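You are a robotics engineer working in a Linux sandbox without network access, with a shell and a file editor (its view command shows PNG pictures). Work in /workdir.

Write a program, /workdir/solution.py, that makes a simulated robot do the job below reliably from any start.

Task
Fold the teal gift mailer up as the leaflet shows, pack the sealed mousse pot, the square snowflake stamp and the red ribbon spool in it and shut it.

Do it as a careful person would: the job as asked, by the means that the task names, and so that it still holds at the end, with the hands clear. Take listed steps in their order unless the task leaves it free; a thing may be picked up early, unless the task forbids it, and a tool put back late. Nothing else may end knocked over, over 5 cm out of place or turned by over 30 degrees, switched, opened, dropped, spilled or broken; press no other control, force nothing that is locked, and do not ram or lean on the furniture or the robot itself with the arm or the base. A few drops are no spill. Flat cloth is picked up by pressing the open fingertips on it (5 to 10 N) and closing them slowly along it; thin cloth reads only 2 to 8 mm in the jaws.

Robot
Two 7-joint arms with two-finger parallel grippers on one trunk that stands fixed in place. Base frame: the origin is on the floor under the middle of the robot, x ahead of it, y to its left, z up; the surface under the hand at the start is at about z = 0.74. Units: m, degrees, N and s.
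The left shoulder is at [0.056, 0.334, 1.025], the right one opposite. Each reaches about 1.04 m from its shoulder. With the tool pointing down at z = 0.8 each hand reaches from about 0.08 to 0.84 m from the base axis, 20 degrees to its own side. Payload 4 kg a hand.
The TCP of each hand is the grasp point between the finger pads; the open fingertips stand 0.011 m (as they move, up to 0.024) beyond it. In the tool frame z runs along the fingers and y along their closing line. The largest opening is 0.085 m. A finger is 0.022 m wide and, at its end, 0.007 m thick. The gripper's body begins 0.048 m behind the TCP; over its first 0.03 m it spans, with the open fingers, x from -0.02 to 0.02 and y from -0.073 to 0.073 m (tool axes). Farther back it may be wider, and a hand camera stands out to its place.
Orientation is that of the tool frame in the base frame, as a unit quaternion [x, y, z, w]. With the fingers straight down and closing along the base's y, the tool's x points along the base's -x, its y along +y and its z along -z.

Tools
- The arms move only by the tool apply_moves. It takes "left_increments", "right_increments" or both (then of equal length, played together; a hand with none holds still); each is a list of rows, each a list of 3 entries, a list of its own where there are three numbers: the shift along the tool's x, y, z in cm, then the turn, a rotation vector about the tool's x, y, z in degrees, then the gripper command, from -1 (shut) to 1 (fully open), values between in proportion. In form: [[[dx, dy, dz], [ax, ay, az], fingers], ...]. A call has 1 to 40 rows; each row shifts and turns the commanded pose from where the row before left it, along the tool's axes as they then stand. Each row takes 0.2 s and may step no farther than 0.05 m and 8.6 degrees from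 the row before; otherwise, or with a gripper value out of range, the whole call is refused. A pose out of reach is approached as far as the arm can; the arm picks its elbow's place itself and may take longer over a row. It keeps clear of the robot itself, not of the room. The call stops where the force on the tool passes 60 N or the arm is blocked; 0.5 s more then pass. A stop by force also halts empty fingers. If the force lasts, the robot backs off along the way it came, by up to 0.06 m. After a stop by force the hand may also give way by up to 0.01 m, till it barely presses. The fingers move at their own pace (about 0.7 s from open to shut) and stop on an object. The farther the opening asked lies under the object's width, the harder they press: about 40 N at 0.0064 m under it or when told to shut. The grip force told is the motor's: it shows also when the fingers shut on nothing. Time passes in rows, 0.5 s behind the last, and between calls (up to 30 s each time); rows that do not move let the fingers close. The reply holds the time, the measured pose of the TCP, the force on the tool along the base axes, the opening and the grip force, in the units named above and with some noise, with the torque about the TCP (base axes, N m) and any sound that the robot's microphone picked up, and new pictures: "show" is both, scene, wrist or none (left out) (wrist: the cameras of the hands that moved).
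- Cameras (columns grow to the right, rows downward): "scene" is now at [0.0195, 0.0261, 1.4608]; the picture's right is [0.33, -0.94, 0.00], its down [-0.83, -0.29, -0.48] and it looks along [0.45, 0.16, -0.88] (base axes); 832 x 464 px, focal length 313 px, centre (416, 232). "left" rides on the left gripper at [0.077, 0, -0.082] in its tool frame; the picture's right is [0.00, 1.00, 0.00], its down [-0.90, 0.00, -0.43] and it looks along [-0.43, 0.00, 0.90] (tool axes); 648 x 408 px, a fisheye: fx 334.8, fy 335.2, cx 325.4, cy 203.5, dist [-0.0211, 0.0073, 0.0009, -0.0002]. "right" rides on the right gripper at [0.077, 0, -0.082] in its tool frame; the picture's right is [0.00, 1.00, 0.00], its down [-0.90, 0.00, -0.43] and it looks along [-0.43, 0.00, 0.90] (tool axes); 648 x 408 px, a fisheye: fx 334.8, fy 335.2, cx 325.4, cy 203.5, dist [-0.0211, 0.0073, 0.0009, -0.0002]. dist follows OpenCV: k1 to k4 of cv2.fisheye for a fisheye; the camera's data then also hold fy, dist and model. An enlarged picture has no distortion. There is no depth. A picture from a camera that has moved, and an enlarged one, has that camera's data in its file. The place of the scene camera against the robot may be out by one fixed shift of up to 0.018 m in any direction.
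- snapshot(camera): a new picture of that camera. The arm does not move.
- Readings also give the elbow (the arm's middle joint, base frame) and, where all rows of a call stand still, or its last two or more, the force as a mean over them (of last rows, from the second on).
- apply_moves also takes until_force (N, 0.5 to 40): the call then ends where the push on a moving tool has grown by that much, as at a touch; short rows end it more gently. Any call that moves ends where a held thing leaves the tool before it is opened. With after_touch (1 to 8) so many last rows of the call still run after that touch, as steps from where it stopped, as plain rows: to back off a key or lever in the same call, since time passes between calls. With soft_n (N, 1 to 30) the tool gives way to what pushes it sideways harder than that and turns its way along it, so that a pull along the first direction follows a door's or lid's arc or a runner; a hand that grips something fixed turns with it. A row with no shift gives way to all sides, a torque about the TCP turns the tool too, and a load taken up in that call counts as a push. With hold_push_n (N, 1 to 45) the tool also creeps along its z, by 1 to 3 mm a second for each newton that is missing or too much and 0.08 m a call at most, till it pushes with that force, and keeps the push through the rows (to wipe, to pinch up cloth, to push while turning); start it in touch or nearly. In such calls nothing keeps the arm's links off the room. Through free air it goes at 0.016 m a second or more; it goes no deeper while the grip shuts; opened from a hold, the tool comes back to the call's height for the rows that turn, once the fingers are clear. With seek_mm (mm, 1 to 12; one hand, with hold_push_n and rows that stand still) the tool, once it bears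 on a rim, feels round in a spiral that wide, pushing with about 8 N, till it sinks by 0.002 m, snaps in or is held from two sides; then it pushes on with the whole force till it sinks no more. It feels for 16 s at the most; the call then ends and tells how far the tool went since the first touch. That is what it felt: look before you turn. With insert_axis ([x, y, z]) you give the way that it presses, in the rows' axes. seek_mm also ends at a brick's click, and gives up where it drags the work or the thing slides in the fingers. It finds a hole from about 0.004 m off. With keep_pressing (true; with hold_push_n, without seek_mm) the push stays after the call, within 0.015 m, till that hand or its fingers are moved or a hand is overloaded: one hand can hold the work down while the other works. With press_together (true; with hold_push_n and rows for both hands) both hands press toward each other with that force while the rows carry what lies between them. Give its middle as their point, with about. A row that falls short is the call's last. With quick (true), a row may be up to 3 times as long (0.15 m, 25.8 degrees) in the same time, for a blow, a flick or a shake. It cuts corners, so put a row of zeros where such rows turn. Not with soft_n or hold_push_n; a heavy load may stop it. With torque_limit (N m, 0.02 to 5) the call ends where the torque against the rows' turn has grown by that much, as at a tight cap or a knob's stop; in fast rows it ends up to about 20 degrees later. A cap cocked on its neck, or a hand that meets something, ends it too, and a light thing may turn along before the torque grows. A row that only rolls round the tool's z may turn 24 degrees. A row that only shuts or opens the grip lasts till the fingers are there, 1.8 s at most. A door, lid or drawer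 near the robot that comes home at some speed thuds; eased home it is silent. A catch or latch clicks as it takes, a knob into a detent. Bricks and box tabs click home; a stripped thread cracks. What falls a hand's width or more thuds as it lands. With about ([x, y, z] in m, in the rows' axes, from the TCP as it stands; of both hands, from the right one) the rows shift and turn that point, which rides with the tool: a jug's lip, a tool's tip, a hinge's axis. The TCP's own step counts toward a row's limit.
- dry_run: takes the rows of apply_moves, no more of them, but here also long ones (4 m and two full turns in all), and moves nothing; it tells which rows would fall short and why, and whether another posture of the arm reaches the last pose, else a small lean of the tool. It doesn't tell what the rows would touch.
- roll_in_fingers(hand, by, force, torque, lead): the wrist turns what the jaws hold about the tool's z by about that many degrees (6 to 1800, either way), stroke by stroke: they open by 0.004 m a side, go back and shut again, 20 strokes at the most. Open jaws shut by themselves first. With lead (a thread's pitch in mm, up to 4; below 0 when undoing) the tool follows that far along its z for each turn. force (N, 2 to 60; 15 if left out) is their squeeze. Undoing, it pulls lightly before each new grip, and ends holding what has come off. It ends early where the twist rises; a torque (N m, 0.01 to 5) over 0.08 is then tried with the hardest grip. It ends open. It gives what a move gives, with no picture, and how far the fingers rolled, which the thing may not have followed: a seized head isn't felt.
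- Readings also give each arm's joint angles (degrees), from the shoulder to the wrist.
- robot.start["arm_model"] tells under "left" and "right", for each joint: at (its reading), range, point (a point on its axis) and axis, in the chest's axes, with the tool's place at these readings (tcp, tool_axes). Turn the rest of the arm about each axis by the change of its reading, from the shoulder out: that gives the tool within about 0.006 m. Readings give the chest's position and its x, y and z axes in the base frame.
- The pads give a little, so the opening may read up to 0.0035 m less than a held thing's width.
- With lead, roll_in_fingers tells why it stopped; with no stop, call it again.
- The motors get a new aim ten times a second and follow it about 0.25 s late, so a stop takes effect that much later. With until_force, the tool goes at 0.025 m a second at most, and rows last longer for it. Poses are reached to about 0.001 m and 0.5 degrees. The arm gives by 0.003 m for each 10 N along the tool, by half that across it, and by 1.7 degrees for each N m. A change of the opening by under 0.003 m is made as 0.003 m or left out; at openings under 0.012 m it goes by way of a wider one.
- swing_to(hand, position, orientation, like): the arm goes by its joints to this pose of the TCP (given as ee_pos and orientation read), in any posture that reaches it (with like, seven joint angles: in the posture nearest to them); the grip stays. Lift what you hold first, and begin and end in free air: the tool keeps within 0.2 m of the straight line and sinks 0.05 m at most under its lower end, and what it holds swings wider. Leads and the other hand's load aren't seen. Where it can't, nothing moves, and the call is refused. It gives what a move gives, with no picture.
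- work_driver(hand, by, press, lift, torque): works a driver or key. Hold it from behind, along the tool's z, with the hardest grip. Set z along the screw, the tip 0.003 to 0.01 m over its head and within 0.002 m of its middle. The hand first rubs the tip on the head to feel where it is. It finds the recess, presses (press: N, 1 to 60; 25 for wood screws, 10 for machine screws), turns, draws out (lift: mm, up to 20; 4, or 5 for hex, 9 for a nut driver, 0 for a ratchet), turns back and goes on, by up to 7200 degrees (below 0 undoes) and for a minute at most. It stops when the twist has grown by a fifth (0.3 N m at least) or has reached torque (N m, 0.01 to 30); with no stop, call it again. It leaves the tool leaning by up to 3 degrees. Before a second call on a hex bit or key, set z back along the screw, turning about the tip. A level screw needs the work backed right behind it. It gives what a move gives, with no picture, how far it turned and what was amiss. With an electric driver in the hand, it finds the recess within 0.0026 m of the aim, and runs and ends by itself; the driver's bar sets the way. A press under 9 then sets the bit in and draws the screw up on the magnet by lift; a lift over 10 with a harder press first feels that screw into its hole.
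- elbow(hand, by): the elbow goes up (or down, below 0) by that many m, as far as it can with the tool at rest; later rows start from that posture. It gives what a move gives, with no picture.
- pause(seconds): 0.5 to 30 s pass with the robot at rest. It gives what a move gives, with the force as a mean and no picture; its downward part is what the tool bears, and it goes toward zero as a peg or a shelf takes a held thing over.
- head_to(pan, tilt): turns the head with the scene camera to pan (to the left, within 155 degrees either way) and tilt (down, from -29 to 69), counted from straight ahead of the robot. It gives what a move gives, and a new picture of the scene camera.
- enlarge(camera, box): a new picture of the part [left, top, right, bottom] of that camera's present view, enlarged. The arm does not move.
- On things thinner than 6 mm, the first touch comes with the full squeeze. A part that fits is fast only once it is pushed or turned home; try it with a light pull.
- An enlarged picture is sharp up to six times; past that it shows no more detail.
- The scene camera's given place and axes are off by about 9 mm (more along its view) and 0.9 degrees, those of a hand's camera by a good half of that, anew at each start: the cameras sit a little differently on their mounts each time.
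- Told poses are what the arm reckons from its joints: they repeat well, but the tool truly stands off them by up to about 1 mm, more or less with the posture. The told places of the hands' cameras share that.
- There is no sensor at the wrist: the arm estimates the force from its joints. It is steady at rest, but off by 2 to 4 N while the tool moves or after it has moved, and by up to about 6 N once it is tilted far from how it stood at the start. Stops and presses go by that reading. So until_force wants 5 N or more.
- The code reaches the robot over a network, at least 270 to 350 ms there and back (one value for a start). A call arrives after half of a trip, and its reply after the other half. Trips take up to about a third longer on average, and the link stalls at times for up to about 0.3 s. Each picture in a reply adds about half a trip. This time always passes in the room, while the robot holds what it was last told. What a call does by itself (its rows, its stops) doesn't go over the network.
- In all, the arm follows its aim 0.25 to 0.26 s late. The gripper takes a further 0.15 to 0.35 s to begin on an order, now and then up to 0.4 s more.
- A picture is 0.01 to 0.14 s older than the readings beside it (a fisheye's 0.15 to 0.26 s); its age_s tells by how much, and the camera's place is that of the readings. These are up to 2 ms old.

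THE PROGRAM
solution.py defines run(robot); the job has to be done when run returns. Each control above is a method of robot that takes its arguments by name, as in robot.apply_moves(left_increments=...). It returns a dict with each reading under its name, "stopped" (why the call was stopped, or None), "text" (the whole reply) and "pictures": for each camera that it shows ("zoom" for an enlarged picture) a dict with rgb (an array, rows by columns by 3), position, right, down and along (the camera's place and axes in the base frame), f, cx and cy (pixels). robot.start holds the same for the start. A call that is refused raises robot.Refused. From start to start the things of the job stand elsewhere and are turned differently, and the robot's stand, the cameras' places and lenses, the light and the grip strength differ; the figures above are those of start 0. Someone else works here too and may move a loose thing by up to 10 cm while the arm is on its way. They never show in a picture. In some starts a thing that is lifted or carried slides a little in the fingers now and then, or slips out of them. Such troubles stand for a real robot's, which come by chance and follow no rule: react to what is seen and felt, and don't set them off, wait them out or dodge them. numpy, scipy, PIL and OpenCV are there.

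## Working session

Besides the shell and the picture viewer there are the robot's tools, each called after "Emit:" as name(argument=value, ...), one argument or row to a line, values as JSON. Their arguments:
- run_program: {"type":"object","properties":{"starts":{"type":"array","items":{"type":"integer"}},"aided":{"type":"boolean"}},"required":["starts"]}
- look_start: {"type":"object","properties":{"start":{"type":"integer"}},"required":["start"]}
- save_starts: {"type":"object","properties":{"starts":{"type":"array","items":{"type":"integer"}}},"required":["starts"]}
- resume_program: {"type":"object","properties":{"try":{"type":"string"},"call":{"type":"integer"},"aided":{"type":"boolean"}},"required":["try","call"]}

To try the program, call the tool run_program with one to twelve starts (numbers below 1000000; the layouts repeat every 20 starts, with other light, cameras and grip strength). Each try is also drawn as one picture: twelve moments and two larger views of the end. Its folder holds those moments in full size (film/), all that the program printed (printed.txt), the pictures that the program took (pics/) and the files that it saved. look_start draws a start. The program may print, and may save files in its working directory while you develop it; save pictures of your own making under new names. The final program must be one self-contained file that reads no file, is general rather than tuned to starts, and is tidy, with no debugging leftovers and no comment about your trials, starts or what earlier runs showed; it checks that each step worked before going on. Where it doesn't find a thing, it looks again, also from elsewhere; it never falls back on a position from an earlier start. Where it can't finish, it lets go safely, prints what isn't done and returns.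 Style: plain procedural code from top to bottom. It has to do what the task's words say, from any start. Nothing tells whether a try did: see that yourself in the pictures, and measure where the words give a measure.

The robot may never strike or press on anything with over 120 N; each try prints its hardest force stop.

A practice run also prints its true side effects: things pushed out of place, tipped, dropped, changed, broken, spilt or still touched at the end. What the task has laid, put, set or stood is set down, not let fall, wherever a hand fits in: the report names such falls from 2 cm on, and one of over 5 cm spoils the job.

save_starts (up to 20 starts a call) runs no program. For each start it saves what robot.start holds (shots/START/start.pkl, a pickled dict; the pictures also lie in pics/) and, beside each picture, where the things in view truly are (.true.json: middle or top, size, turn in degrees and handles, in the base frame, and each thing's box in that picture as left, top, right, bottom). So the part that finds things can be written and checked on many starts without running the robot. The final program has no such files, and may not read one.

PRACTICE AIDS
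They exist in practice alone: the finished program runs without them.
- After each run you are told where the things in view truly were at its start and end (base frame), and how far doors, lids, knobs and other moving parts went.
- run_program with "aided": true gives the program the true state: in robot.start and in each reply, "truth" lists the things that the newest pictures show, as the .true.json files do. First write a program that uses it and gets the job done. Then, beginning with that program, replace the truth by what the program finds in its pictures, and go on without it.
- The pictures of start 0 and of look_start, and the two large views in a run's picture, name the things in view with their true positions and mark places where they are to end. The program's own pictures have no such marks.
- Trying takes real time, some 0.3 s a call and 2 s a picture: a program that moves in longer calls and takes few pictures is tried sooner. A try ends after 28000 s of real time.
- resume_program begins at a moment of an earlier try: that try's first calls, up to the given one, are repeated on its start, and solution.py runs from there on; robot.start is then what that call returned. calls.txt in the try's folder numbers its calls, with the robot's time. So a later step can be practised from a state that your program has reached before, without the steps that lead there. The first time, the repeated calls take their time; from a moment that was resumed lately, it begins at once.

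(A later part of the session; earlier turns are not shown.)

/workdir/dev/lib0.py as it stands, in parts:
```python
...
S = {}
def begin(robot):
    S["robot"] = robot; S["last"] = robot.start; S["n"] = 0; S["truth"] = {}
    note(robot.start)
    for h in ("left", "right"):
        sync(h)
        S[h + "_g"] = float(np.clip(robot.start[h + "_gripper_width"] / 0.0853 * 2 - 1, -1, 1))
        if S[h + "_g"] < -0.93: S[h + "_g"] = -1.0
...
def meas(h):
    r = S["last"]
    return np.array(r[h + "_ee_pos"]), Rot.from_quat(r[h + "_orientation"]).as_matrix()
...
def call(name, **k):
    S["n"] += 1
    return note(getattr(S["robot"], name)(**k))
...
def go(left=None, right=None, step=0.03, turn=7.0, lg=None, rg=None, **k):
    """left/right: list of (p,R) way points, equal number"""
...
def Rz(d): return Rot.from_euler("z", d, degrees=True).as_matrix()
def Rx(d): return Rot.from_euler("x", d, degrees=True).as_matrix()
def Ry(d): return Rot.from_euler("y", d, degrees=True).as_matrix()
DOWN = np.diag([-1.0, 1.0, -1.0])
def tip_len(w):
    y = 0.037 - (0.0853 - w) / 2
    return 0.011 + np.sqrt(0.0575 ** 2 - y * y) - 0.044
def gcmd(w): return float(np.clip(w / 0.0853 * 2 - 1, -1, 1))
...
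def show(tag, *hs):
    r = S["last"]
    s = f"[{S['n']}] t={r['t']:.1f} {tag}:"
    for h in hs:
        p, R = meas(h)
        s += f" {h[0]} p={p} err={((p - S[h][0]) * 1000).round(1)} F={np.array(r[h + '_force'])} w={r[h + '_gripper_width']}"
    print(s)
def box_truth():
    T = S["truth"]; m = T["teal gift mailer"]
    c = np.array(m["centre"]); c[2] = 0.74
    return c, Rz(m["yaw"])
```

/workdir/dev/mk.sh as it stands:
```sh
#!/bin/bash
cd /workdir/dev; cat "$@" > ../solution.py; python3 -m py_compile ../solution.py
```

```bash
cd /workdir/dev
cat > e2.py <<'EOF'
def run(robot):
    begin(robot)
    c, B = box_truth()
    def P(x, y, z): return c + B @ np.array([x, y, z]) / 1000
    def tip(p, R, w=0, off=(0, 0)): return (p - R @ np.array([off[0], off[1], tip_len(w)]), R)
    def where(h, w, off): m = meas(h); return B.T @ (m[0] + m[1] @ np.array([off[0], off[1], tip_len(w)]) - c) * 1000
    def fr(): return S["truth"]["front wall"]["now"], S["truth"]["front wall"]["at"] == S["last"]["t"]
    RL = B @ Ry(-25) @ Rz(90) @ DOWN     # leans to the left
    go(left=tip(P(-60, 10, 60), RL), right=tip(P(50, -125, 60), B @ DOWN), lg=-1, rg=-1)
    r = go(left=tip(P(-60, 10, 12), RL), show="scene")
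    r = go(left=tip(P(-60, 10, -3), RL), step=0.002); show("hold", "left")
    for name, RR, w, off, z0 in (("narrow", B @ Rz(90) @ DOWN, 0, (-0.011, 0), 0.2), ("inner10", B @ Rx(10) @ DOWN, 0.0853, (0, -0.0426), 0.8), ("inner20", B @ Rx(20) @ DOWN, 0.0853, (0, -0.0426), 1.4)):
        print(name)
        go(right=tip(P(50, -122, 40), RR, w, off), rg=gcmd(w))
        go(right=tip(P(50, -122, 8), RR, w, off))
        r = go(right=tip(P(50, -122, z0), RR, w, off), step=0.002)
        for y in (-117, -115, -114, -113, -112, -111):
            r = go(right=tip(P(50, y, z0), RR, w, off), step=0.002); print(" y", y, where("right", w, off).round(1), (B.T @ r["right_force"]).round(1), (B.T @ r["left_force"]).round(1), fr())
        rad = 111 - 56.5
        for a in (3, 6, 10, 15):
            t = np.radians(a)
            r = go(right=tip(P(50, -56.5 - rad * np.cos(t), z0 + rad * np.sin(t)), RR, w, off), step=0.003); print(" a", a, where("right", w, off).round(1), (B.T @ r["right_force"]).round(1), fr())
        r = go(right=tip(P(50, -125, 20), RR, w, off)); print(" let go", fr())
        r = go(right=tip(P(50, -125, 50), RR, w, off)); print(" let go", fr())
EOF
./mk.sh lib0.py e2.py
```

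```text
(no output)
```

Emit:
run_program(
  starts=[7],
  aided=true,
)

```text
start 7: the program ran to its end; ended at 65 s after 48 calls; force stops 0; side effects: sampler is still touched; picture: runs/008_start7/film.png
truly, at the start (base frame, m): teal gift mailer middle [0.424, 0.186, 0.741], turned -78.0 degrees; sealed mousse pot middle [0.374, -0.161, 0.752], turned -96.0 degrees; teal gift mailer inside top [0.428, 0.187, 0.743], turned -78.0 degrees; square snowflake stamp middle [0.442, -0.169, 0.752], turned -80.0 degrees; red ribbon spool middle [0.557, -0.13, 0.751], turned -77.0 degrees; teal gift mailer left lid wing middle [0.569, 0.323, 0.741], turned to 0.0 degrees (shut 90.0, open 0.0); teal gift mailer left back ear middle [0.482, 0.316, 0.741], turned to 0.0 degrees (shut 90.0, open 0.0); teal gift mailer lid middle [0.59, 0.222, 0.741], turned to -0.0 degrees (shut 90.0, open 0.0); teal gift mailer back wall middle [0.508, 0.204, 0.741], turned to -0.0 degrees (shut 90.0, open 0.0); teal gift mailer left outer wall middle [0.398, 0.306, 0.741], turned to -0.0 degrees (shut 90.0, open 0.0); teal gift mailer tuck flap middle [0.668, 0.239, 0.741], turned to -0.0 degrees (shut 90.0, open 0.0); teal gift mailer left wall top middle [0.391, 0.337, 0.741], turned to 0.0 degrees (shut 90.0, open 0.0); teal gift mailer left inner wall middle [0.385, 0.368, 0.741], turned to 0.0 degrees (shut 90.0, open 0.0); teal gift mailer right lid wing middle [0.612, 0.121, 0.741], turned to 0.0 degrees (shut 90.0, open 0.0); teal gift mailer right back ear middle [0.531, 0.092, 0.741], turned to 0.0 degrees (shut 90.0, open 0.0); teal gift mailer left front ear middle [0.318, 0.28, 0.741], turned to -0.0 degrees (shut 90.0, open 0.0)
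truly, at the end (base frame, m): teal gift mailer middle [0.426, 0.186, 0.741], turned -77.0 degrees; sealed mousse pot middle [0.374, -0.161, 0.752], turned -96.0 degrees; teal gift mailer inside top [0.43, 0.187, 0.743], turned -77.0 degrees; square snowflake stamp middle [0.442, -0.169, 0.752], turned -80.0 degrees; red ribbon spool middle [0.557, -0.13, 0.751], turned -77.0 degrees; teal gift mailer left outer wall middle [0.398, 0.305, 0.742], turned to 0.0 degrees (shut 90.0, open 0.0); teal gift mailer front wall middle [0.343, 0.167, 0.741], turned to 0.0 degrees (shut 90.0, open 0.0); teal gift mailer left wall top middle [0.391, 0.337, 0.742], turned to -0.0 degrees (shut 90.0, open 0.0); teal gift mailer left back ear middle [0.482, 0.317, 0.742], turned to 0.0 degrees (shut 90.0, open 0.0); teal gift mailer right front ear middle [0.369, 0.055, 0.742], turned to 0.0 degrees (shut 90.0, open 0.0); teal gift mailer back wall middle [0.509, 0.205, 0.741], turned to 0.0 degrees (shut 90.0, open 0.0); teal gift mailer left front ear middle [0.318, 0.279, 0.742], turned to 0.0 degrees (shut 90.0, open 0.0); teal gift mailer left inner wall middle [0.384, 0.368, 0.742], turned to -0.0 degrees (shut 90.0, open 0.0); teal gift mailer right outer wall middle [0.453, 0.066, 0.741], turned to -0.0 degrees (shut 90.0, open 0.0); teal gift mailer right wall top middle [0.46, 0.035, 0.741], turned to 0.0 degrees (shut 90.0, open 0.0); teal gift mailer left lid wing middle [0.569, 0.324, 0.742], turned to 0.0 degrees (shut 90.0, open 0.0)
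truly, parts that move: teal gift mailer left lid wing turns from 90 (shut) to 0 (open) degrees: 0 at the start, 0 to 0 on the way, 0 at the end; teal gift mailer left back ear turns from 90 (shut) to 0 (open) degrees: 0 at the start, 0 to 0 on the way, 0 at the end; teal gift mailer lid turns from 90 (shut) to 0 (open) degrees: -0 at the start, -0 to -0 on the way, -0 at the end; teal gift mailer back wall turns from 90 (shut) to 0 (open) degrees: -0 at the start, -0 to -0 on the way, 0 at the end; teal gift mailer left outer wall turns from 90 (shut) to 0 (open) degrees: -0 at the start, -0 to -0 on the way, 0 at the end; teal gift mailer tuck flap turns from 90 (shut) to 0 (open) degrees: -0 at the start, -0 to -0 on the way, -0 at the end; teal gift mailer left wall top turns from 90 (shut) to 0 (open) degrees: 0 at the start, 0 to 0 on the way, -0 at the end; teal gift mailer left inner wall turns from 90 (shut) to 0 (open) degrees: 0 at the start, 0 to 0 on the way, -0 at the end
[3] t=8.0 hold: l p=[0.4193 0.2562 0.7652] err=[ 0.1 -0.6  6.2] F=[-2.3  2.7 15.7] w=0.0
narrow
 y -117 [  49.  -116.6    1. ] [ 0.5 -0.7  1.5] [-3.1 -1.6 15.8] (0.0, True)
 y -115 [  49.  -114.7    1.4] [ 0.5 -1.   1.6] [-3.2 -1.6 15.8] (0.0, True)
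 y -114 [  49.  -114.6    1.4] [ 0.5 -2.5  1.8] [-3.  -1.6 15.8] (0.0, True)
 y -113 [  49.8 -113.7    1.2] [ 0.4 -3.6  2. ] [-2.9 -1.3 15.4] (0.0, True)
 y -112 [  49.8 -113.2    1.3] [ 0.4 -3.6  2. ] [-2.9 -1.1 15.4] (0.0, True)
 y -111 [  49.8 -112.7    1.2] [ 0.5 -3.9  1.7] [-2.8 -1.  15.7] (0.0, True)
 a 3 [  50.1 -109.9    4.3] [ 1.1 -1.1  1.3] (0.0, True)
 a 6 [  49.7 -110.3    6.8] [1.2 0.3 1. ] (0.0, True)
 a 10 [  50.1 -109.6   10.6] [ 1.  -0.4  0.1] (0.0, True)
 a 15 [  49.4 -108.6   15.6] [ 0.4 -0.1  0.5] (0.0, True)
 let go (0.0, True)
 let go (0.0, True)
inner10
 y -117 [  49.6 -116.8    1.6] [1.  1.3 0. ] [-2.8 -0.8 15.4] (0.0, True)
 y -115 [  49.6 -114.7    1.9] [ 0.8  0.5 -0.3] [-2.8 -0.7 15.4] (0.0, True)
 y -114 [  49.4 -113.8    1.9] [ 1.   0.7 -0.3] [-2.9 -0.7 15.4] (0.0, True)
 y -113 [  49.6 -113.1    1.8] [ 0.4  0.9 -0.4] [-2.8 -0.7 15.5] (0.0, True)
 y -112 [  49.7 -112.4    1.9] [ 0.5  0.9 -0.3] [-2.8 -0.7 15.5] (0.0, True)
 y -111 [  49.5 -111.3    2.4] [ 0.6 -1.   1.8] [-2.8 -0.7 15.4] (-0.0, True)
 a 3 [  49.6 -110.4    4.1] [ 0.2  0.6 -0.6] (-0.0, True)
 a 6 [  49.5 -110.5    7.7] [ 0.6  0.2 -0.6] (0.0, True)
 a 10 [  49.3 -109.8   11.2] [ 0.9  0.9 -0.7] (0.0, True)
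 a 15 [  49.3 -108.9   15.9] [ 1.   0.2 -0.7] (0.0, True)
 let go (0.0, True)
 let go (0.0, True)
inner20
 y -117 [  49.1 -117.     2. ] [1.7 0.8 0.6] [-2.7 -0.5 15.4] (0.0, True)
 y -115 [  49.2 -114.5    2.2] [1.4 0.8 0.4] [-2.7 -0.6 15.5] (0.0, True)
 y -114 [  49.  -113.8    2.3] [1.8 0.7 0.1] [-2.8 -0.5 15.5] (0.0, True)
 y -113 [  49.2 -113.1    2.1] [1.8 0.3 0.1] [-2.7 -0.6 15.6] (0.0, True)
 y -112 [  49.2 -112.2    1.9] [1.6 0.2 0.1] [-2.8 -0.4 15.5] (0.0, True)
 y -111 [  49.2 -111.8    2. ] [ 1.6 -0.1  0.3] [-2.7 -0.6 15.4] (-0.0, True)
 a 3 [  49.5 -110.8    5.2] [1.5 0.6 0.1] (0.0, True)
 a 6 [  49.9 -110.3    7.6] [ 1.4  1.7 -0.1] (0.0, True)
 a 10 [  49.8 -110.7   11.5] [ 1.3  1.4 -0.8] (0.0, True)
 a 15 [  49.6 -109.1   15.5] [ 1.4  0.6 -0.6] (0.0, True)
 let go (0.0, True)
 let go (0.0, True)
```

```bash
cd /workdir/dev; cat > e2.py <<'EOF'
def run(robot):
    begin(robot)
    c, B = box_truth()
    def P(x, y, z): return c + B @ np.array([x, y, z]) / 1000
    def tip(p, R, w=0, off=(0, 0)): return (p - R @ np.array([off[0], off[1], tip_len(w)]), R)
    def where(h, w, off): m = meas(h); return B.T @ (m[0] + m[1] @ np.array([off[0], off[1], tip_len(w)]) - c) * 1000
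    def fr(): return S["truth"]["front wall"]["now"], S["truth"]["front wall"]["centre"], S["truth"]["front wall"]["at"] == S["last"]["t"]
    RL = B @ Rx(-20) @ Rz(90) @ DOWN     # leans to the back
    W = 0.0853
    go(left=tip(P(10, 45, 80), RL, W), right=tip(P(50, -125, 60), B @ DOWN), lg=1, rg=-1)
    r = go(left=tip(P(10, 45, 15), RL, W), show="scene")
    r = go(left=tip(P(10, 45, -3), RL, W), step=0.002); show("hold", "left")
    for name, RR, w, off, z0 in (("inner10", B @ Rx(10) @ DOWN, W, (0, -0.0426), -1.0), ("narrow", B @ Rx(8) @ Rz(90) @ DOWN, 0, (-0.011, 0), 2.0), ("narrow-5", B @ Rx(-5) @ Rz(90) @ DOWN, 0, (-0.011, 0), -1.0),):
        print(name)
        go(right=tip(P(40, -122, 40), RR, w, off), rg=gcmd(w))
        go(right=tip(P(40, -122, 8), RR, w, off))
        r = go(right=tip(P(40, -122, z0), RR, w, off), step=0.002)
        for y in (-117, -115, -113, -111, -110):
            r = go(right=tip(P(40, y, z0), RR, w, off), step=0.002); print(" y", y, where("right", w, off).round(1), (B.T @ r["right_force"]).round(1), (B.T @ r["left_force"]).round(1), fr())
        rad = 110 - 56.5
        for a in (2, 4, 6, 10, 15):
            t = np.radians(a)
            r = go(right=tip(P(40, -56.5 - rad * np.cos(t), z0 + rad * np.sin(t)), RR, w, off), step=0.003); print(" a", a, where("right", w, off).round(1), (B.T @ r["right_force"]).round(1), fr())
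        r = go(right=tip(P(40, -125, 20), RR, w, off)); print(" let go", fr())
        r = go(right=tip(P(40, -125, 50), RR, w, off)); print(" let go", fr())
EOF
./mk.sh lib0.py e2.py
```

```text
(no output)
```

Emit:
run_program(
  starts=[7],
  aided=true,
)

```text
start 7: the program ran to its end; ended at 63 s after 48 calls; force stops 0; side effects: sampler is still touched; sampler back is still touched; picture: runs/009_start7/film.png
truly, at the start (base frame, m): teal gift mailer middle [0.424, 0.186, 0.741], turned -78.0 degrees; sealed mousse pot middle [0.374, -0.161, 0.752], turned -96.0 degrees; teal gift mailer inside top [0.428, 0.187, 0.743], turned -78.0 degrees; square snowflake stamp middle [0.442, -0.169, 0.752], turned -80.0 degrees; red ribbon spool middle [0.557, -0.13, 0.751], turned -77.0 degrees; teal gift mailer left lid wing middle [0.569, 0.323, 0.741], turned to 0.0 degrees (shut 90.0, open 0.0); teal gift mailer left back ear middle [0.482, 0.316, 0.741], turned to 0.0 degrees (shut 90.0, open 0.0); teal gift mailer lid middle [0.59, 0.222, 0.741], turned to -0.0 degrees (shut 90.0, open 0.0); teal gift mailer back wall middle [0.508, 0.204, 0.741], turned to -0.0 degrees (shut 90.0, open 0.0); teal gift mailer left outer wall middle [0.398, 0.306, 0.741], turned to -0.0 degrees (shut 90.0, open 0.0); teal gift mailer tuck flap middle [0.668, 0.239, 0.741], turned to -0.0 degrees (shut 90.0, open 0.0); teal gift mailer left wall top middle [0.391, 0.337, 0.741], turned to 0.0 degrees (shut 90.0, open 0.0); teal gift mailer left inner wall middle [0.385, 0.368, 0.741], turned to 0.0 degrees (shut 90.0, open 0.0); teal gift mailer right lid wing middle [0.612, 0.121, 0.741], turned to 0.0 degrees (shut 90.0, open 0.0); teal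 gift mailer right back ear middle [0.531, 0.092, 0.741], turned to 0.0 degrees (shut 90.0, open 0.0); teal gift mailer left front ear middle [0.318, 0.28, 0.741], turned to -0.0 degrees (shut 90.0, open 0.0)
truly, at the end (base frame, m): teal gift mailer middle [0.426, 0.186, 0.742], turned -78.0 degrees; sealed mousse pot middle [0.374, -0.161, 0.752], turned -96.0 degrees; teal gift mailer inside top [0.43, 0.187, 0.743], turned -78.0 degrees; square snowflake stamp middle [0.442, -0.169, 0.752], turned -80.0 degrees; red ribbon spool middle [0.557, -0.13, 0.751], turned -77.0 degrees; teal gift mailer back wall middle [0.509, 0.204, 0.741], turned to 0.0 degrees (shut 90.0, open 0.0); teal gift mailer front wall middle [0.342, 0.168, 0.742], turned to 1.2 degrees (shut 90.0, open 0.0); teal gift mailer right back ear middle [0.533, 0.092, 0.742], turned to 0.0 degrees (shut 90.0, open 0.0); teal gift mailer right front ear middle [0.368, 0.056, 0.742], turned to -0.0 degrees (shut 90.0, open 0.0); teal gift mailer lid middle [0.591, 0.222, 0.742], turned to 0.1 degrees (shut 90.0, open 0.0); teal gift mailer right outer wall middle [0.452, 0.066, 0.742], turned to 0.5 degrees (shut 90.0, open 0.0); teal gift mailer left back ear middle [0.483, 0.316, 0.742], turned to 0.0 degrees (shut 90.0, open 0.0); teal gift mailer left outer wall middle [0.399, 0.306, 0.742], turned to 0.5 degrees (shut 90.0, open 0.0); teal gift mailer right lid wing middle [0.614, 0.122, 0.742], turned to -0.0 degrees (shut 90.0, open 0.0); teal gift mailer right wall top middle [0.459, 0.035, 0.742], turned to -0.0 degrees (shut 90.0, open 0.0); teal gift mailer left lid wing middle [0.57, 0.323, 0.742], turned to 0.0 degrees (shut 90.0, open 0.0)
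truly, parts that move: teal gift mailer left lid wing turns from 90 (shut) to 0 (open) degrees: 0 at the start, 0 to 0 on the way, 0 at the end; teal gift mailer left back ear turns from 90 (shut) to 0 (open) degrees: 0 at the start, 0 to 0 on the way, 0 at the end; teal gift mailer lid turns from 90 (shut) to 0 (open) degrees: -0 at the start, -0 to 0.1 on the way, 0.1 at the end; teal gift mailer back wall turns from 90 (shut) to 0 (open) degrees: -0 at the start, -0 to 3.7 on the way, 0 at the end; teal gift mailer left outer wall turns from 90 (shut) to 0 (open) degrees: -0 at the start, -0 to 0.7 on the way, 0.5 at the end; teal gift mailer tuck flap turns from 90 (shut) to 0 (open) degrees: -0 at the start, -0 to -0 on the way, -0 at the end; teal gift mailer left wall top turns from 90 (shut) to 0 (open) degrees: 0 at the start, 0 to 0 on the way, 0 at the end; teal gift mailer left inner wall turns from 90 (shut) to 0 (open) degrees: 0 at the start, 0 to 0 on the way, 0 at the end
168, 0.742], True)
 a 2 [  40.2 -114.     0.7] [ 0.4 -5.4  2.9] (-0.0, [0.341, 0.168, 0.742], True)
 a 4 [  40.3 -113.5    0.7] [ 0.2 -4.8  1.3] (-0.0, [0.341, 0.168, 0.742], True)
 a 6 [  40.7 -113.4    3.5] [-0.4 -4.2  0.6] (0.3, [0.341, 0.168, 0.744], True)
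 a 10 [  40.6 -113.1    6.3] [ 0.8 -3.8  0.4] (0.7, [0.342, 0.168, 0.746], True)
 a 15 [  40.7 -113.    10.9] [ 1.  -4.1  0. ] (1.5, [0.342, 0.168, 0.75], True)
 let go (1.2, [0.341, 0.168, 0.742], True)
 let go (1.2, [0.341, 0.168, 0.742], True)
narrow
 y -117 [  39.5 -116.4    2.7] [ 1.  -0.8  0.1] [-1.5  0.3 19.5] (1.2, [0.342, 0.168, 0.742], True)
 y -115 [  39.7 -114.7    2.8] [-0.1 -0.6  0.5] [-1.5  0.2 19.4] (1.2, [0.342, 0.168, 0.742], True)
 y -113 [  40.2 -113.8    2.6] [ 0.7 -2.5 -0.6] [-1.4  0.3 19.2] (1.1, [0.342, 0.168, 0.742], True)
 y -111 [  40.2 -113.6    2.4] [ 1.4 -5.3  0.1] [-1.4  0.4 19.2] (1.1, [0.342, 0.168, 0.742], True)
 y -110 [  40.2 -113.6    2.4] [ 1.8 -6.7  0.7] [-1.4  0.5 19.1] (1.0, [0.342, 0.168, 0.742], True)
 a 2 [  40.2 -113.5    3.4] [ 1.6 -6.4 -1.1] (1.0, [0.342, 0.168, 0.743], True)
 a 4 [  40.2 -113.3    4.6] [ 1.1 -6.5 -1.4] (1.0, [0.342, 0.168, 0.744], True)
 a 6 [  40.3 -112.9    6.6] [ 0.5 -5.9 -1.9] (1.0, [0.342, 0.168, 0.745], True)
 a 10 [  40.3 -112.6   10.1] [ 0.8 -5.5 -1.8] (1.1, [0.342, 0.168, 0.748], True)
 a 15 [  40.3 -112.3   14.4] [ 0.2 -5.5 -1.9] (1.9, [0.343, 0.168, 0.752], True)
 let go (1.1, [0.342, 0.168, 0.742], True)
 let go (1.1, [0.342, 0.168, 0.742], True)
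narrow-5
 y -117 [  39.9 -116.7    0. ] [-0.1 -0.4  0.9] [-1.4  1.3 18.9] (1.1, [0.342, 0.168, 0.742], True)
 y -115 [  39.9 -114.5    0. ] [ 0.3 -0.3  0.5] [-1.4  1.3 18.9] (1.1, [0.342, 0.168, 0.742], True)
 y -113 [  39.8 -113.7   -0.3] [ 1.1 -2.6  2. ] [-1.3  1.5 18.8] (0.4, [0.342, 0.168, 0.742], True)
 y -111 [  39.8 -113.7   -0.3] [ 1.5 -4.7  1.9] [-1.4  1.5 18.7] (0.4, [0.342, 0.168, 0.742], True)
 y -110 [  39.7 -113.6   -0.3] [ 1.8 -6.1  2.3] [-1.5  1.6 18.7] (0.4, [0.342, 0.168, 0.742], True)
 a 2 [  39.7 -113.6    0.7] [ 1.  -5.6  0.2] (0.4, [0.342, 0.168, 0.743], True)
 a 4 [  39.8 -113.5    1.7] [ 0.9 -5.5  0.1] (0.4, [0.342, 0.168, 0.744], True)
 a 6 [  39.8 -113.2    4. ] [ 0.9 -5.1 -0.6] (0.7, [0.342, 0.168, 0.745], True)
 a 10 [  39.7 -112.9    7.7] [ 1.1 -4.6 -0.6] (1.3, [0.343, 0.168, 0.748], True)
 a 15 [  39.6 -112.5   11.5] [ 0.9 -6.1 -1.3] (2.0, [0.343, 0.168, 0.751], True)
 let go (1.2, [0.342, 0.168, 0.742], True)
 let go (1.2, [0.342, 0.168, 0.742], True)
```

```bash
cd /workdir/dev
cat > e2.py <<'EOF'
def run(robot):
    begin(robot)
    c, B = box_truth()
    def P(x, y, z): return c + B @ np.array([x, y, z]) / 1000
    def tip(p, R, w=0, off=(0, 0)): return (p - R @ np.array([off[0], off[1], tip_len(w)]), R)
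    def where(h, w, off): m = meas(h); return B.T @ (m[0] + m[1] @ np.array([off[0], off[1], tip_len(w)]) - c) * 1000
    def fr(): return S["truth"]["front wall"]["now"], S["truth"]["front wall"]["pivot"][2], S["truth"]["front wall"]["at"] == S["last"]["t"]
    RL = B @ Rx(-25) @ Rz(90) @ DOWN     # leans to the back
    W = 0.0853
    go(left=tip(P(0, -5, 80), RL, W), right=tip(P(50, -135, 60), B @ DOWN), lg=1, rg=-1)
    r = go(left=tip(P(0, -5, 15), RL, W), show="scene")
    r = go(left=tip(P(0, -5, 0), RL, W), step=0.002); show("hold", "left")
    RR, w, off, z0 = B @ Rx(8) @ Rz(90) @ DOWN, 0, (-0.011, 0), 1.0
    go(right=tip(P(40, -122, 40), RR, w, off), rg=gcmd(w))
    go(right=tip(P(40, -122, 8), RR, w, off))
    r = go(right=tip(P(40, -122, z0), RR, w, off), step=0.002)
    r = go(right=tip(P(40, -111, z0), RR, w, off), step=0.002)
    def arc(a, rad, R=RR):
        t = np.radians(a)
        return tip(P(40, -56.5 - rad * np.cos(t), 1.2 + rad * np.sin(t)), R, w, off)
    for a in (5, 10, 15, 20, 30, 40):
        r = go(right=arc(a, 54.5), step=0.003); print(" a", a, where("right", w, off).round(1), (B.T @ r["right_force"]).round(1), fr())
    r = go(right=[arc(40, 65), arc(10, 65)]); print("let go", fr())
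    call("pause", seconds=5); print(fr())
    RR = B @ Rx(25) @ Rz(90) @ DOWN
    last = 20
    for top in (70, 90, 110, 130):
        go(right=[arc(12, 70, RR), arc(12, 45, RR)], step=0.01) if top == 70 else None
        for a in list(range(last, top, 20)) + [top]:
            r = go(right=[arc(a - 10, 45, RR), arc(a, 45, RR)], step=0.006); print(" a", a, (B.T @ r["right_force"]).round(1), fr())
        last = top - 40
        r = go(right=[arc(b, 45, RR) for b in range(top - 10, 19, -10)], step=0.01); print("let go", fr(), (B.T @ r["right_force"]).round(1))
        for s in (2, 10, 30):
            call("pause", seconds=s); print("  wait", s, fr())
    call("snapshot", camera="scene")
EOF
./mk.sh lib0.py e2.py
```

```text
(no output)
```

Emit:
run_program(
  starts=[7],
  aided=true,
)

```text
start 7: the program ran to its end; ended at 247 s after 49 calls; force stops 0; side effects: sampler is still touched; picture: runs/010_start7/film.png
truly, at the start (base frame, m): teal gift mailer middle [0.424, 0.186, 0.741], turned -78.0 degrees; sealed mousse pot middle [0.374, -0.161, 0.752], turned -96.0 degrees; teal gift mailer inside top [0.428, 0.187, 0.743], turned -78.0 degrees; square snowflake stamp middle [0.442, -0.169, 0.752], turned -80.0 degrees; red ribbon spool middle [0.557, -0.13, 0.751], turned -77.0 degrees; teal gift mailer left lid wing middle [0.569, 0.323, 0.741], turned to 0.0 degrees (shut 90.0, open 0.0); teal gift mailer left back ear middle [0.482, 0.316, 0.741], turned to 0.0 degrees (shut 90.0, open 0.0); teal gift mailer lid middle [0.59, 0.222, 0.741], turned to -0.0 degrees (shut 90.0, open 0.0); teal gift mailer back wall middle [0.508, 0.204, 0.741], turned to -0.0 degrees (shut 90.0, open 0.0); teal gift mailer left outer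 wall middle [0.398, 0.306, 0.741], turned to -0.0 degrees (shut 90.0, open 0.0); teal gift mailer tuck flap middle [0.668, 0.239, 0.741], turned to -0.0 degrees (shut 90.0, open 0.0); teal gift mailer left wall top middle [0.391, 0.337, 0.741], turned to 0.0 degrees (shut 90.0, open 0.0); teal gift mailer left inner wall middle [0.385, 0.368, 0.741], turned to 0.0 degrees (shut 90.0, open 0.0); teal gift mailer right lid wing middle [0.612, 0.121, 0.741], turned to 0.0 degrees (shut 90.0, open 0.0); teal gift mailer right back ear middle [0.531, 0.092, 0.741], turned to 0.0 degrees (shut 90.0, open 0.0); teal gift mailer left front ear middle [0.318, 0.28, 0.741], turned to -0.0 degrees (shut 90.0, open 0.0)
truly, at the end (base frame, m): teal gift mailer middle [0.425, 0.186, 0.741], turned -78.0 degrees; sealed mousse pot middle [0.374, -0.161, 0.752], turned -96.0 degrees; teal gift mailer inside top [0.429, 0.187, 0.743], turned -78.0 degrees; square snowflake stamp middle [0.442, -0.169, 0.752], turned -80.0 degrees; red ribbon spool middle [0.557, -0.13, 0.751], turned -77.0 degrees; teal gift mailer front wall middle [0.341, 0.168, 0.741], turned to 0.0 degrees (shut 90.0, open 0.0); teal gift mailer back wall middle [0.508, 0.204, 0.741], turned to 0.0 degrees (shut 90.0, open 0.0); teal gift mailer right front ear middle [0.367, 0.056, 0.741], turned to 0.0 degrees (shut 90.0, open 0.0); teal gift mailer right outer wall middle [0.451, 0.066, 0.741], turned to 0.0 degrees (shut 90.0, open 0.0); teal gift mailer left outer wall middle [0.399, 0.305, 0.741], turned to 0.0 degrees (shut 90.0, open 0.0); teal gift mailer right back ear middle [0.531, 0.091, 0.741], turned to 0.0 degrees (shut 90.0, open 0.0); teal gift mailer left front ear middle [0.318, 0.28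, 0.741], turned to 0.0 degrees (shut 90.0, open 0.0); teal gift mailer left back ear middle [0.483, 0.316, 0.741], turned to 0.0 degrees (shut 90.0, open 0.0); teal gift mailer right wall top middle [0.457, 0.034, 0.741], turned to -0.0 degrees (shut 90.0, open 0.0); teal gift mailer left wall top middle [0.392, 0.337, 0.741], turned to -0.0 degrees (shut 90.0, open 0.0); teal gift mailer lid middle [0.59, 0.222, 0.741], turned to -0.0 degrees (shut 90.0, open 0.0)
truly, parts that move: teal gift mailer left lid wing turns from 90 (shut) to 0 (open) degrees: 0 at the start, 0 to 0 on the way, 0 at the end; teal gift mailer left back ear turns from 90 (shut) to 0 (open) degrees: 0 at the start, 0 to 0 on the way, 0 at the end; teal gift mailer lid turns from 90 (shut) to 0 (open) degrees: -0 at the start, -0 to -0 on the way, -0 at the end; teal gift mailer back wall turns from 90 (shut) to 0 (open) degrees: -0 at the start, -0 to -0 on the way, 0 at the end; teal gift mailer left outer wall turns from 90 (shut) to 0 (open) degrees: -0 at the start, -0 to -0 on the way, 0 at the end; teal gift mailer tuck flap turns from 90 (shut) to 0 (open) degrees: -0 at the start, -0 to -0 on the way, -0 at the end; teal gift mailer left wall top turns from 90 (shut) to 0 (open) degrees: 0 at the start, 0 to 0 on the way, -0 at the end; teal gift mailer left inner wall turns from 90 (shut) to 0 (open) degrees: 0 at the start, 0 to 0 on the way, 0 at the end
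[3] t=7.6 hold: l p=[0.4239 0.1854 0.7567] err=[ 0.2 -0.5  6.7] F=[-2.4  2.8 19. ] w=0.0856
 a 5 [  39.7 -110.4    7. ] [-1.2  1.2 -1. ] (0.0, 0.741, True)
 a 10 [  39.4 -109.9   12. ] [-0.5  1.5 -1. ] (0.0, 0.741, True)
 a 15 [  40.  -109.4   16.6] [-0.5  1.6 -0.5] (0.0, 0.741, True)
 a 20 [  39.9 -107.9   21.4] [-0.4  2.3 -1.4] (0.0, 0.741, True)
 a 30 [  39.8 -103.7   29.5] [ 0.8  1.7 -0.2] (0.0, 0.741, True)
 a 40 [ 40.  -98.6  37.5] [ 0.8  2.4 -0.9] (0.0, 0.741, True)
let go (0.0, 0.741, True)
(0.0, 0.741, True)
 a 20 [ 1.1  1.2 -1. ] (0.0, 0.741, True)
 a 40 [ 0.7  0.8 -0.1] (0.0, 0.741, True)
 a 60 [0.2 0.2 0. ] (0.0, 0.741, True)
 a 70 [ 0.   0.1 -0.5] (0.0, 0.741, True)
let go (0.0, 0.741, True) [-0.7  0.8  0.1]
  wait 2 (0.0, 0.741, True)
  wait 10 (0.0, 0.741, True)
  wait 30 (0.0, 0.741, True)
 a 30 [-1.2  0.5 -0.8] (0.0, 0.741, True)
 a 50 [-0.6  0.1 -0.3] (0.0, 0.741, True)
 a 70 [-0.5  0.7 -1.1] (0.0, 0.741, True)
 a 90 [0.1 0.7 0. ] (0.0, 0.741, True)
let go (0.0, 0.741, True) [-0.9  1.5  0.7]
  wait 2 (0.0, 0.741, True)
  wait 10 (0.0, 0.741, True)
  wait 30 (0.0, 0.741, True)
 a 50 [-0.2  0.1 -0.3] (0.0, 0.741, True)
 a 70 [-0.1 -0.7 -0.3] (0.0, 0.741, True)
 a 90 [-0.2 -0.1 -0.2] (0.0, 0.741, True)
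 a 110 [ 0.7 -0.2  0.5] (0.0, 0.741, True)
let go (0.0, 0.741, True) [-0.7  0.6  0.5]
  wait 2 (0.0, 0.741, True)
  wait 10 (0.0, 0.741, True)
  wait 30 (0.0, 0.741, True)
 a 70 [-1.7 -0.8 -1.8] (0.0, 0.741, True)
 a 90 [-1.5  0.2 -1.3] (0.0, 0.741, True)
 a 110 [-1.   0.4 -0.3] (0.0, 0.741, True)
 a 130 [-0.5 -0.8  0.9] (0.0, 0.741, True)
let go (0.0, 0.741, True) [0.5 0.4 2.5]
  wait 2 (0.0, 0.741, True)
  wait 10 (0.0, 0.741, True)
  wait 30 (0.0, 0.741, True)
```

```bash
cd /workdir/dev; sed -i 's/RR, w, off, z0 = B @ Rx(8) @ Rz(90) @ DOWN, 0, (-0.011, 0), 1.0/RR, w, off, z0 = B @ Rx(-2) @ Rz(90) @ DOWN, 0, (-0.011, 0), -1.0/; s/P(40, -111, z0)/P(40, -110.5, z0)/; s/arc(a, 54.5)/arc(a, 54)/; s/for s in (2, 10, 30)/for s in (3, 20)/' e2.py; ./mk.sh lib0.py e2.py
```

```text
(no output)
```

Emit:
run_program(
  starts=[7],
  aided=true,
)

```text
start 7: the program ran to its end; ended at 168 s after 45 calls; force stops 0; side effects: sampler is still touched; picture: runs/011_start7/film.png
truly, at the start (base frame, m): teal gift mailer middle [0.424, 0.186, 0.741], turned -78.0 degrees; sealed mousse pot middle [0.374, -0.161, 0.752], turned -96.0 degrees; teal gift mailer inside top [0.428, 0.187, 0.743], turned -78.0 degrees; square snowflake stamp middle [0.442, -0.169, 0.752], turned -80.0 degrees; red ribbon spool middle [0.557, -0.13, 0.751], turned -77.0 degrees; teal gift mailer left lid wing middle [0.569, 0.323, 0.741], turned to 0.0 degrees (shut 90.0, open 0.0); teal gift mailer left back ear middle [0.482, 0.316, 0.741], turned to 0.0 degrees (shut 90.0, open 0.0); teal gift mailer lid middle [0.59, 0.222, 0.741], turned to -0.0 degrees (shut 90.0, open 0.0); teal gift mailer back wall middle [0.508, 0.204, 0.741], turned to -0.0 degrees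 (shut 90.0, open 0.0); teal gift mailer left outer wall middle [0.398, 0.306, 0.741], turned to -0.0 degrees (shut 90.0, open 0.0); teal gift mailer tuck flap middle [0.668, 0.239, 0.741], turned to -0.0 degrees (shut 90.0, open 0.0); teal gift mailer left wall top middle [0.391, 0.337, 0.741], turned to 0.0 degrees (shut 90.0, open 0.0); teal gift mailer left inner wall middle [0.385, 0.368, 0.741], turned to 0.0 degrees (shut 90.0, open 0.0); teal gift mailer right lid wing middle [0.612, 0.121, 0.741], turned to 0.0 degrees (shut 90.0, open 0.0); teal gift mailer right back ear middle [0.531, 0.092, 0.741], turned to 0.0 degrees (shut 90.0, open 0.0); teal gift mailer left front ear middle [0.318, 0.28, 0.741], turned to -0.0 degrees (shut 90.0, open 0.0)
truly, at the end (base frame, m): teal gift mailer middle [0.426, 0.186, 0.741], turned -77.0 degrees; sealed mousse pot middle [0.374, -0.161, 0.752], turned -96.0 degrees; teal gift mailer inside top [0.43, 0.187, 0.743], turned -77.0 degrees; square snowflake stamp middle [0.442, -0.169, 0.752], turned -80.0 degrees; red ribbon spool middle [0.557, -0.13, 0.751], turned -77.0 degrees; teal gift mailer front wall middle [0.343, 0.167, 0.742], turned to 1.2 degrees (shut 90.0, open 0.0); teal gift mailer back wall middle [0.509, 0.204, 0.741], turned to 0.0 degrees (shut 90.0, open 0.0); teal gift mailer right front ear middle [0.369, 0.055, 0.742], turned to 0.0 degrees (shut 90.0, open 0.0); teal gift mailer left outer wall middle [0.399, 0.305, 0.742], turned to 0.0 degrees (shut 90.0, open 0.0); teal gift mailer right outer wall middle [0.452, 0.066, 0.741], turned to 0.0 degrees (shut 90.0, open 0.0); teal gift mailer left front ear middle [0.319, 0.28, 0.742], turned to 0.0 degrees (shut 90.0, open 0.0); teal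 gift mailer left back ear middle [0.483, 0.316, 0.742], turned to 0.0 degrees (shut 90.0, open 0.0); teal gift mailer right back ear middle [0.533, 0.092, 0.742], turned to 0.0 degrees (shut 90.0, open 0.0); teal gift mailer left wall top middle [0.392, 0.337, 0.742], turned to -0.0 degrees (shut 90.0, open 0.0); teal gift mailer right wall top middle [0.459, 0.035, 0.741], turned to -0.0 degrees (shut 90.0, open 0.0); teal gift mailer lid middle [0.591, 0.223, 0.741], turned to -0.0 degrees (shut 90.0, open 0.0)
truly, parts that move: teal gift mailer left lid wing turns from 90 (shut) to 0 (open) degrees: 0 at the start, 0 to 0 on the way, 0 at the end; teal gift mailer left back ear turns from 90 (shut) to 0 (open) degrees: 0 at the start, 0 to 0 on the way, 0 at the end; teal gift mailer lid turns from 90 (shut) to 0 (open) degrees: -0 at the start, -0 to -0 on the way, -0 at the end; teal gift mailer back wall turns from 90 (shut) to 0 (open) degrees: -0 at the start, -0 to -0 on the way, 0 at the end; teal gift mailer left outer wall turns from 90 (shut) to 0 (open) degrees: -0 at the start, -0 to -0 on the way, 0 at the end; teal gift mailer tuck flap turns from 90 (shut) to 0 (open) degrees: -0 at the start, -0 to -0 on the way, -0 at the end; teal gift mailer left wall top turns from 90 (shut) to 0 (open) degrees: 0 at the start, 0 to 0 on the way, -0 at the end; teal gift mailer left inner wall turns from 90 (shut) to 0 (open) degrees: 0 at the start, 0 to 0 on the way, 0 at the end
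[3] t=8.0 hold: l p=[0.4235 0.1862 0.757 ] err=[-0.2  0.3  7. ] F=[-1.5  2.9 19.7] w=0.0856
 a 5 [  40.4 -110.1    6.6] [ 0.1  0.7 -0.2] (1.2, 0.741, True)
 a 10 [  40.4 -109.4   11.6] [0.7 1.7 0.3] (1.2, 0.741, True)
 a 15 [  40.  -108.6   16.8] [1.2 1.6 0.3] (1.2, 0.741, True)
 a 20 [  40.2 -106.7   21.5] [1.1 1.4 0.6] (1.2, 0.741, True)
 a 30 [  40.  -102.8   29.8] [2.5 1.2 0.4] (1.2, 0.741, True)
 a 40 [ 40.  -97.3  37.6] [ 2.4  0.7 -0.8] (1.2, 0.741, True)
let go (1.2, 0.741, True)
(1.2, 0.741, True)
 a 20 [ 0.7  1.7 -0.4] (1.2, 0.741, True)
 a 40 [ 1.1  0.5 -1.4] (1.2, 0.741, True)
 a 60 [ 1.2  0.6 -0.3] (1.2, 0.741, True)
 a 70 [ 0.2  0.5 -0.8] (1.2, 0.741, True)
let go (1.2, 0.741, True) [0.1 1.4 1.3]
  wait 3 (1.2, 0.741, True)
  wait 20 (1.2, 0.741, True)
 a 30 [0.3 0.4 0.2] (1.2, 0.741, True)
 a 50 [1.3 0.3 1.2] (1.2, 0.741, True)
 a 70 [ 0.5 -0.   0.1] (1.2, 0.741, True)
 a 90 [ 0.6 -0.  -0.3] (1.2, 0.741, True)
let go (1.2, 0.741, True) [-0.4  2.5  0.3]
  wait 3 (1.2, 0.741, True)
  wait 20 (1.2, 0.741, True)
 a 50 [0.3 0.  0. ] (1.2, 0.741, True)
 a 70 [ 1.  -0.3 -0.5] (1.2, 0.741, True)
 a 90 [ 0.4 -0.7 -0.3] (1.2, 0.741, True)
 a 110 [ 0.6 -1.4  0. ] (1.2, 0.741, True)
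let go (1.2, 0.741, True) [2.  1.1 1.2]
  wait 3 (1.2, 0.741, True)
  wait 20 (1.2, 0.741, True)
 a 70 [ 0.5 -0.9  0.6] (1.2, 0.741, True)
 a 90 [-0.4  0.2  0.6] (1.2, 0.741, True)
 a 110 [-0.2 -0.1  0.3] (1.2, 0.741, True)
 a 130 [-0.3  0.4  1.8] (1.2, 0.741, True)
let go (1.2, 0.741, True) [-0.   1.2  1. ]
  wait 3 (1.2, 0.741, True)
  wait 20 (1.2, 0.741, True)
```

```bash
cd /workdir/dev; cat > e2.py <<'EOF'
def run(robot):
    begin(robot)
    c, B = box_truth()
    def P(x, y, z): return c + B @ np.array([x, y, z]) / 1000
    def tip(p, R, w=0, off=(0, 0)): return (p - R @ np.array([off[0], off[1], tip_len(w)]), R)
    def where(h, w, off): m = meas(h); return B.T @ (m[0] + m[1] @ np.array([off[0], off[1], tip_len(w)]) - c) * 1000
    def fr(): return S["truth"]["front wall"]["now"]
    RL = B @ Rx(-25) @ Rz(90) @ DOWN     # leans to the back
    W = 0.0853
    go(left=tip(P(10, -5, 80), RL, W), right=tip(P(50, -135, 60), B @ DOWN), lg=1, rg=-1)
    r = go(left=tip(P(10, -5, 15), RL, W), show="scene")
    r = go(left=tip(P(10, -5, -4), RL, W), step=0.002); show("hold", "left")
    def arc(a, rad, R):
        t = np.radians(a)
        return tip(P(30, -56.5 - rad * np.cos(t), 0.5 + rad * np.sin(t)), R, w, off)
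    for name, RR, w, off, over in (("narrow", B @ Rx(-2) @ Rz(90) @ DOWN, 0, (-0.011, 0), 8), ("narrow", B @ Rx(-2) @ Rz(90) @ DOWN, 0, (-0.011, 0), 12), ("inner", B @ Rx(10) @ DOWN, 0.05, (0, -0.025), 10)):
        print(name, over)
        go(right=tip(P(30, -122, 30), RR, w, off), rg=gcmd(w))
        go(right=tip(P(30, -122, 8), RR, w, off))
        go(right=tip(P(30, -122, -1), RR, w, off), step=0.002)
        r = go(right=tip(P(30, -115 + over, -1), RR, w, off), step=0.002); print(" in", where("right", w, off).round(1), (B.T @ r["right_force"]).round(1), fr())
        for a in (2, 4, 6, 9, 12, 20, 30, 40):
            r = go(right=arc(a, 58.5 - over * (1 - a / 80), RR), step=0.003); print(" a", a, where("right", w, off).round(1), (B.T @ r["right_force"]).round(1), fr())
            if a >= 9 and fr() < 3: break
        if fr() > 20: break
    else: return
    r = go(right=[arc(40, 68, RR), arc(10, 68, RR)]); print("let go", fr())
    call("pause", seconds=5); print(fr())
    RR, w, off = B @ Rx(25) @ Rz(90) @ DOWN, 0, (-0.011, 0)
    go(right=[arc(10, 70, RR)], rg=-1)
    go(right=[arc(10, 45, RR)], step=0.01)
    last = 20
    for top in (70, 90, 110, 130):
        out = []
        for a in list(range(last, top, 20)) + [top]:
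            r = go(right=[arc(a - 10, 45, RR), arc(a, 45, RR)], step=0.006); out.append((a, (B.T @ r["right_force"])[1:].round(1).tolist(), fr()))
        last = top - 40
        r = go(right=[arc(b, 45, RR) for b in range(top - 10, 19, -10)], step=0.01); print(out, "let go", fr(), end=" ")
        for s in (3, 20):
            call("pause", seconds=s); print("wait", s, fr(), end=" ")
        print()
    call("snapshot", camera="scene")
EOF
./mk.sh lib0.py e2.py
```

```text
(no output)
```

Emit:
run_program(
  starts=[7],
  aided=true,
)

```text
start 7: the program ran to its end; ended at 49 s after 31 calls; force stops 0; side effects: sampler is still touched; picture: runs/012_start7/film.png
truly, at the start (base frame, m): teal gift mailer middle [0.424, 0.186, 0.741], turned -78.0 degrees; sealed mousse pot middle [0.374, -0.161, 0.752], turned -96.0 degrees; teal gift mailer inside top [0.428, 0.187, 0.743], turned -78.0 degrees; square snowflake stamp middle [0.442, -0.169, 0.752], turned -80.0 degrees; red ribbon spool middle [0.557, -0.13, 0.751], turned -77.0 degrees; teal gift mailer left lid wing middle [0.569, 0.323, 0.741], turned to 0.0 degrees (shut 90.0, open 0.0); teal gift mailer left back ear middle [0.482, 0.316, 0.741], turned to 0.0 degrees (shut 90.0, open 0.0); teal gift mailer lid middle [0.59, 0.222, 0.741], turned to -0.0 degrees (shut 90.0, open 0.0); teal gift mailer back wall middle [0.508, 0.204, 0.741], turned to -0.0 degrees (shut 90.0, open 0.0); teal gift mailer left outer wall middle [0.398, 0.306, 0.741], turned to -0.0 degrees (shut 90.0, open 0.0); teal gift mailer tuck flap middle [0.668, 0.239, 0.741], turned to -0.0 degrees (shut 90.0, open 0.0); teal gift mailer left wall top middle [0.391, 0.337, 0.741], turned to 0.0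 degrees (shut 90.0, open 0.0); teal gift mailer left inner wall middle [0.385, 0.368, 0.741], turned to 0.0 degrees (shut 90.0, open 0.0); teal gift mailer right lid wing middle [0.612, 0.121, 0.741], turned to 0.0 degrees (shut 90.0, open 0.0); teal gift mailer right back ear middle [0.531, 0.092, 0.741], turned to 0.0 degrees (shut 90.0, open 0.0); teal gift mailer left front ear middle [0.318, 0.28, 0.741], turned to -0.0 degrees (shut 90.0, open 0.0)
truly, at the end (base frame, m): teal gift mailer middle [0.429, 0.186, 0.741], turned -77.0 degrees; sealed mousse pot middle [0.374, -0.161, 0.752], turned -96.0 degrees; teal gift mailer inside top [0.433, 0.187, 0.743], turned -77.0 degrees; square snowflake stamp middle [0.442, -0.169, 0.752], turned -80.0 degrees; red ribbon spool middle [0.557, -0.13, 0.751], turned -77.0 degrees; teal gift mailer front wall middle [0.346, 0.167, 0.742], turned to 0.0 degrees (shut 90.0, open 0.0); teal gift mailer back wall middle [0.513, 0.205, 0.741], turned to 0.0 degrees (shut 90.0, open 0.0); teal gift mailer right front ear middle [0.372, 0.056, 0.742], turned to 0.0 degrees (shut 90.0, open 0.0); teal gift mailer right outer wall middle [0.456, 0.067, 0.742], turned to 0.0 degrees (shut 90.0, open 0.0); teal gift mailer left outer wall middle [0.402, 0.306, 0.742], turned to 0.0 degrees (shut 90.0, open 0.0); teal gift mailer right back ear middle [0.537, 0.093, 0.742], turned to 0.0 degrees (shut 90.0, open 0.0); teal gift mailer right wall top middle [0.463, 0.035, 0.742], turned to -0.0 degrees (shut 90.0, open 0.0); teal gift mailer left front ear middle [0.321, 0.279, 0.742], turned to 0.0 degrees (shut 90.0, open 0.0); teal gift mailer left back ear middle [0.486, 0.317, 0.742], turned to 0.0 degrees (shut 90.0, open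 0.0); teal gift mailer left wall top middle [0.395, 0.337, 0.742], turned to 0.0 degrees (shut 90.0, open 0.0); teal gift mailer lid middle [0.594, 0.224, 0.741], turned to -0.0 degrees (shut 90.0, open 0.0)
truly, parts that move: teal gift mailer left lid wing turns from 90 (shut) to 0 (open) degrees: 0 at the start, 0 to 0 on the way, 0 at the end; teal gift mailer left back ear turns from 90 (shut) to 0 (open) degrees: 0 at the start, 0 to 0 on the way, 0 at the end; teal gift mailer lid turns from 90 (shut) to 0 (open) degrees: -0 at the start, -0 to -0 on the way, -0 at the end; teal gift mailer back wall turns from 90 (shut) to 0 (open) degrees: -0 at the start, -0 to -0 on the way, 0 at the end; teal gift mailer left outer wall turns from 90 (shut) to 0 (open) degrees: -0 at the start, -0 to -0 on the way, 0 at the end; teal gift mailer tuck flap turns from 90 (shut) to 0 (open) degrees: -0 at the start, -0 to -0 on the way, -0 at the end; teal gift mailer left wall top turns from 90 (shut) to 0 (open) degrees: 0 at the start, 0 to 0 on the way, 0 at the end; teal gift mailer left inner wall turns from 90 (shut) to 0 (open) degrees: 0 at the start, 0 to 0 on the way, 0 at the end
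[3] t=8.0 hold: l p=[0.4262 0.176  0.7568] err=[ 0.5 -0.1 10.8] F=[-4.7  3.3 26.1] w=0.0856
narrow 8
 in [  29.9 -112.9   -0.5] [-0.5 -7.1  2. ] -0.0
 a 2 [  29.9 -112.8    1.1] [ 0.3 -6.8 -0.7] 1.5
 a 4 [  29.8 -112.5    2.5] [ 0.3 -6.5 -1.1] 2.9
 a 6 [  29.8 -112.5    4.7] [ 0.7 -6.4 -1.5] 4.9
 a 9 [  29.7 -112.     7.1] [ 0.2 -5.8 -1.7] 7.3
 a 12 [  29.9 -105.5   12.3] [0.8 1.6 1.5] -0.0
narrow 12
 in [  28.6 -109.8   -0.4] [ 1.2 -9.2  2.8] -0.0
 a 2 [  28.7 -109.7    1.4] [ 0.5 -7.9 -0.3] 1.6
 a 4 [  28.9 -109.8    2.9] [ 0.6 -8.  -0.8] 3.1
 a 6 [  28.9 -109.5    4.9] [ 0.3 -7.8 -1.8] 5.2
 a 9 [  28.7 -109.1    7. ] [ 0.1 -6.3 -1.6] 7.5
 a 12 [  28.8 -108.7    9.4] [ 0.  -6.  -2.4] 9.6
 a 20 [  30.  -102.1   18.8] [0.3 1.4 0.6] 0.0
inner 10
 in [  29.6 -108.1    0.5] [ 0.2 -6.4  1.3] -0.0
 a 2 [  29.7 -108.3    2.1] [-0.8 -4.6 -1.1] 1.4
 a 4 [  29.9 -108.4    3.3] [-1.1 -4.1 -1.8] 2.7
 a 6 [  30.  -108.1    5.1] [-1.  -4.  -2.6] 4.5
 a 9 [  29.9 -107.7    7.2] [-1.1 -4.1 -3.2] 6.6
 a 12 [  29.7 -104.4   11.1] [-1.7 -0.9 -2.9] 0.0
```

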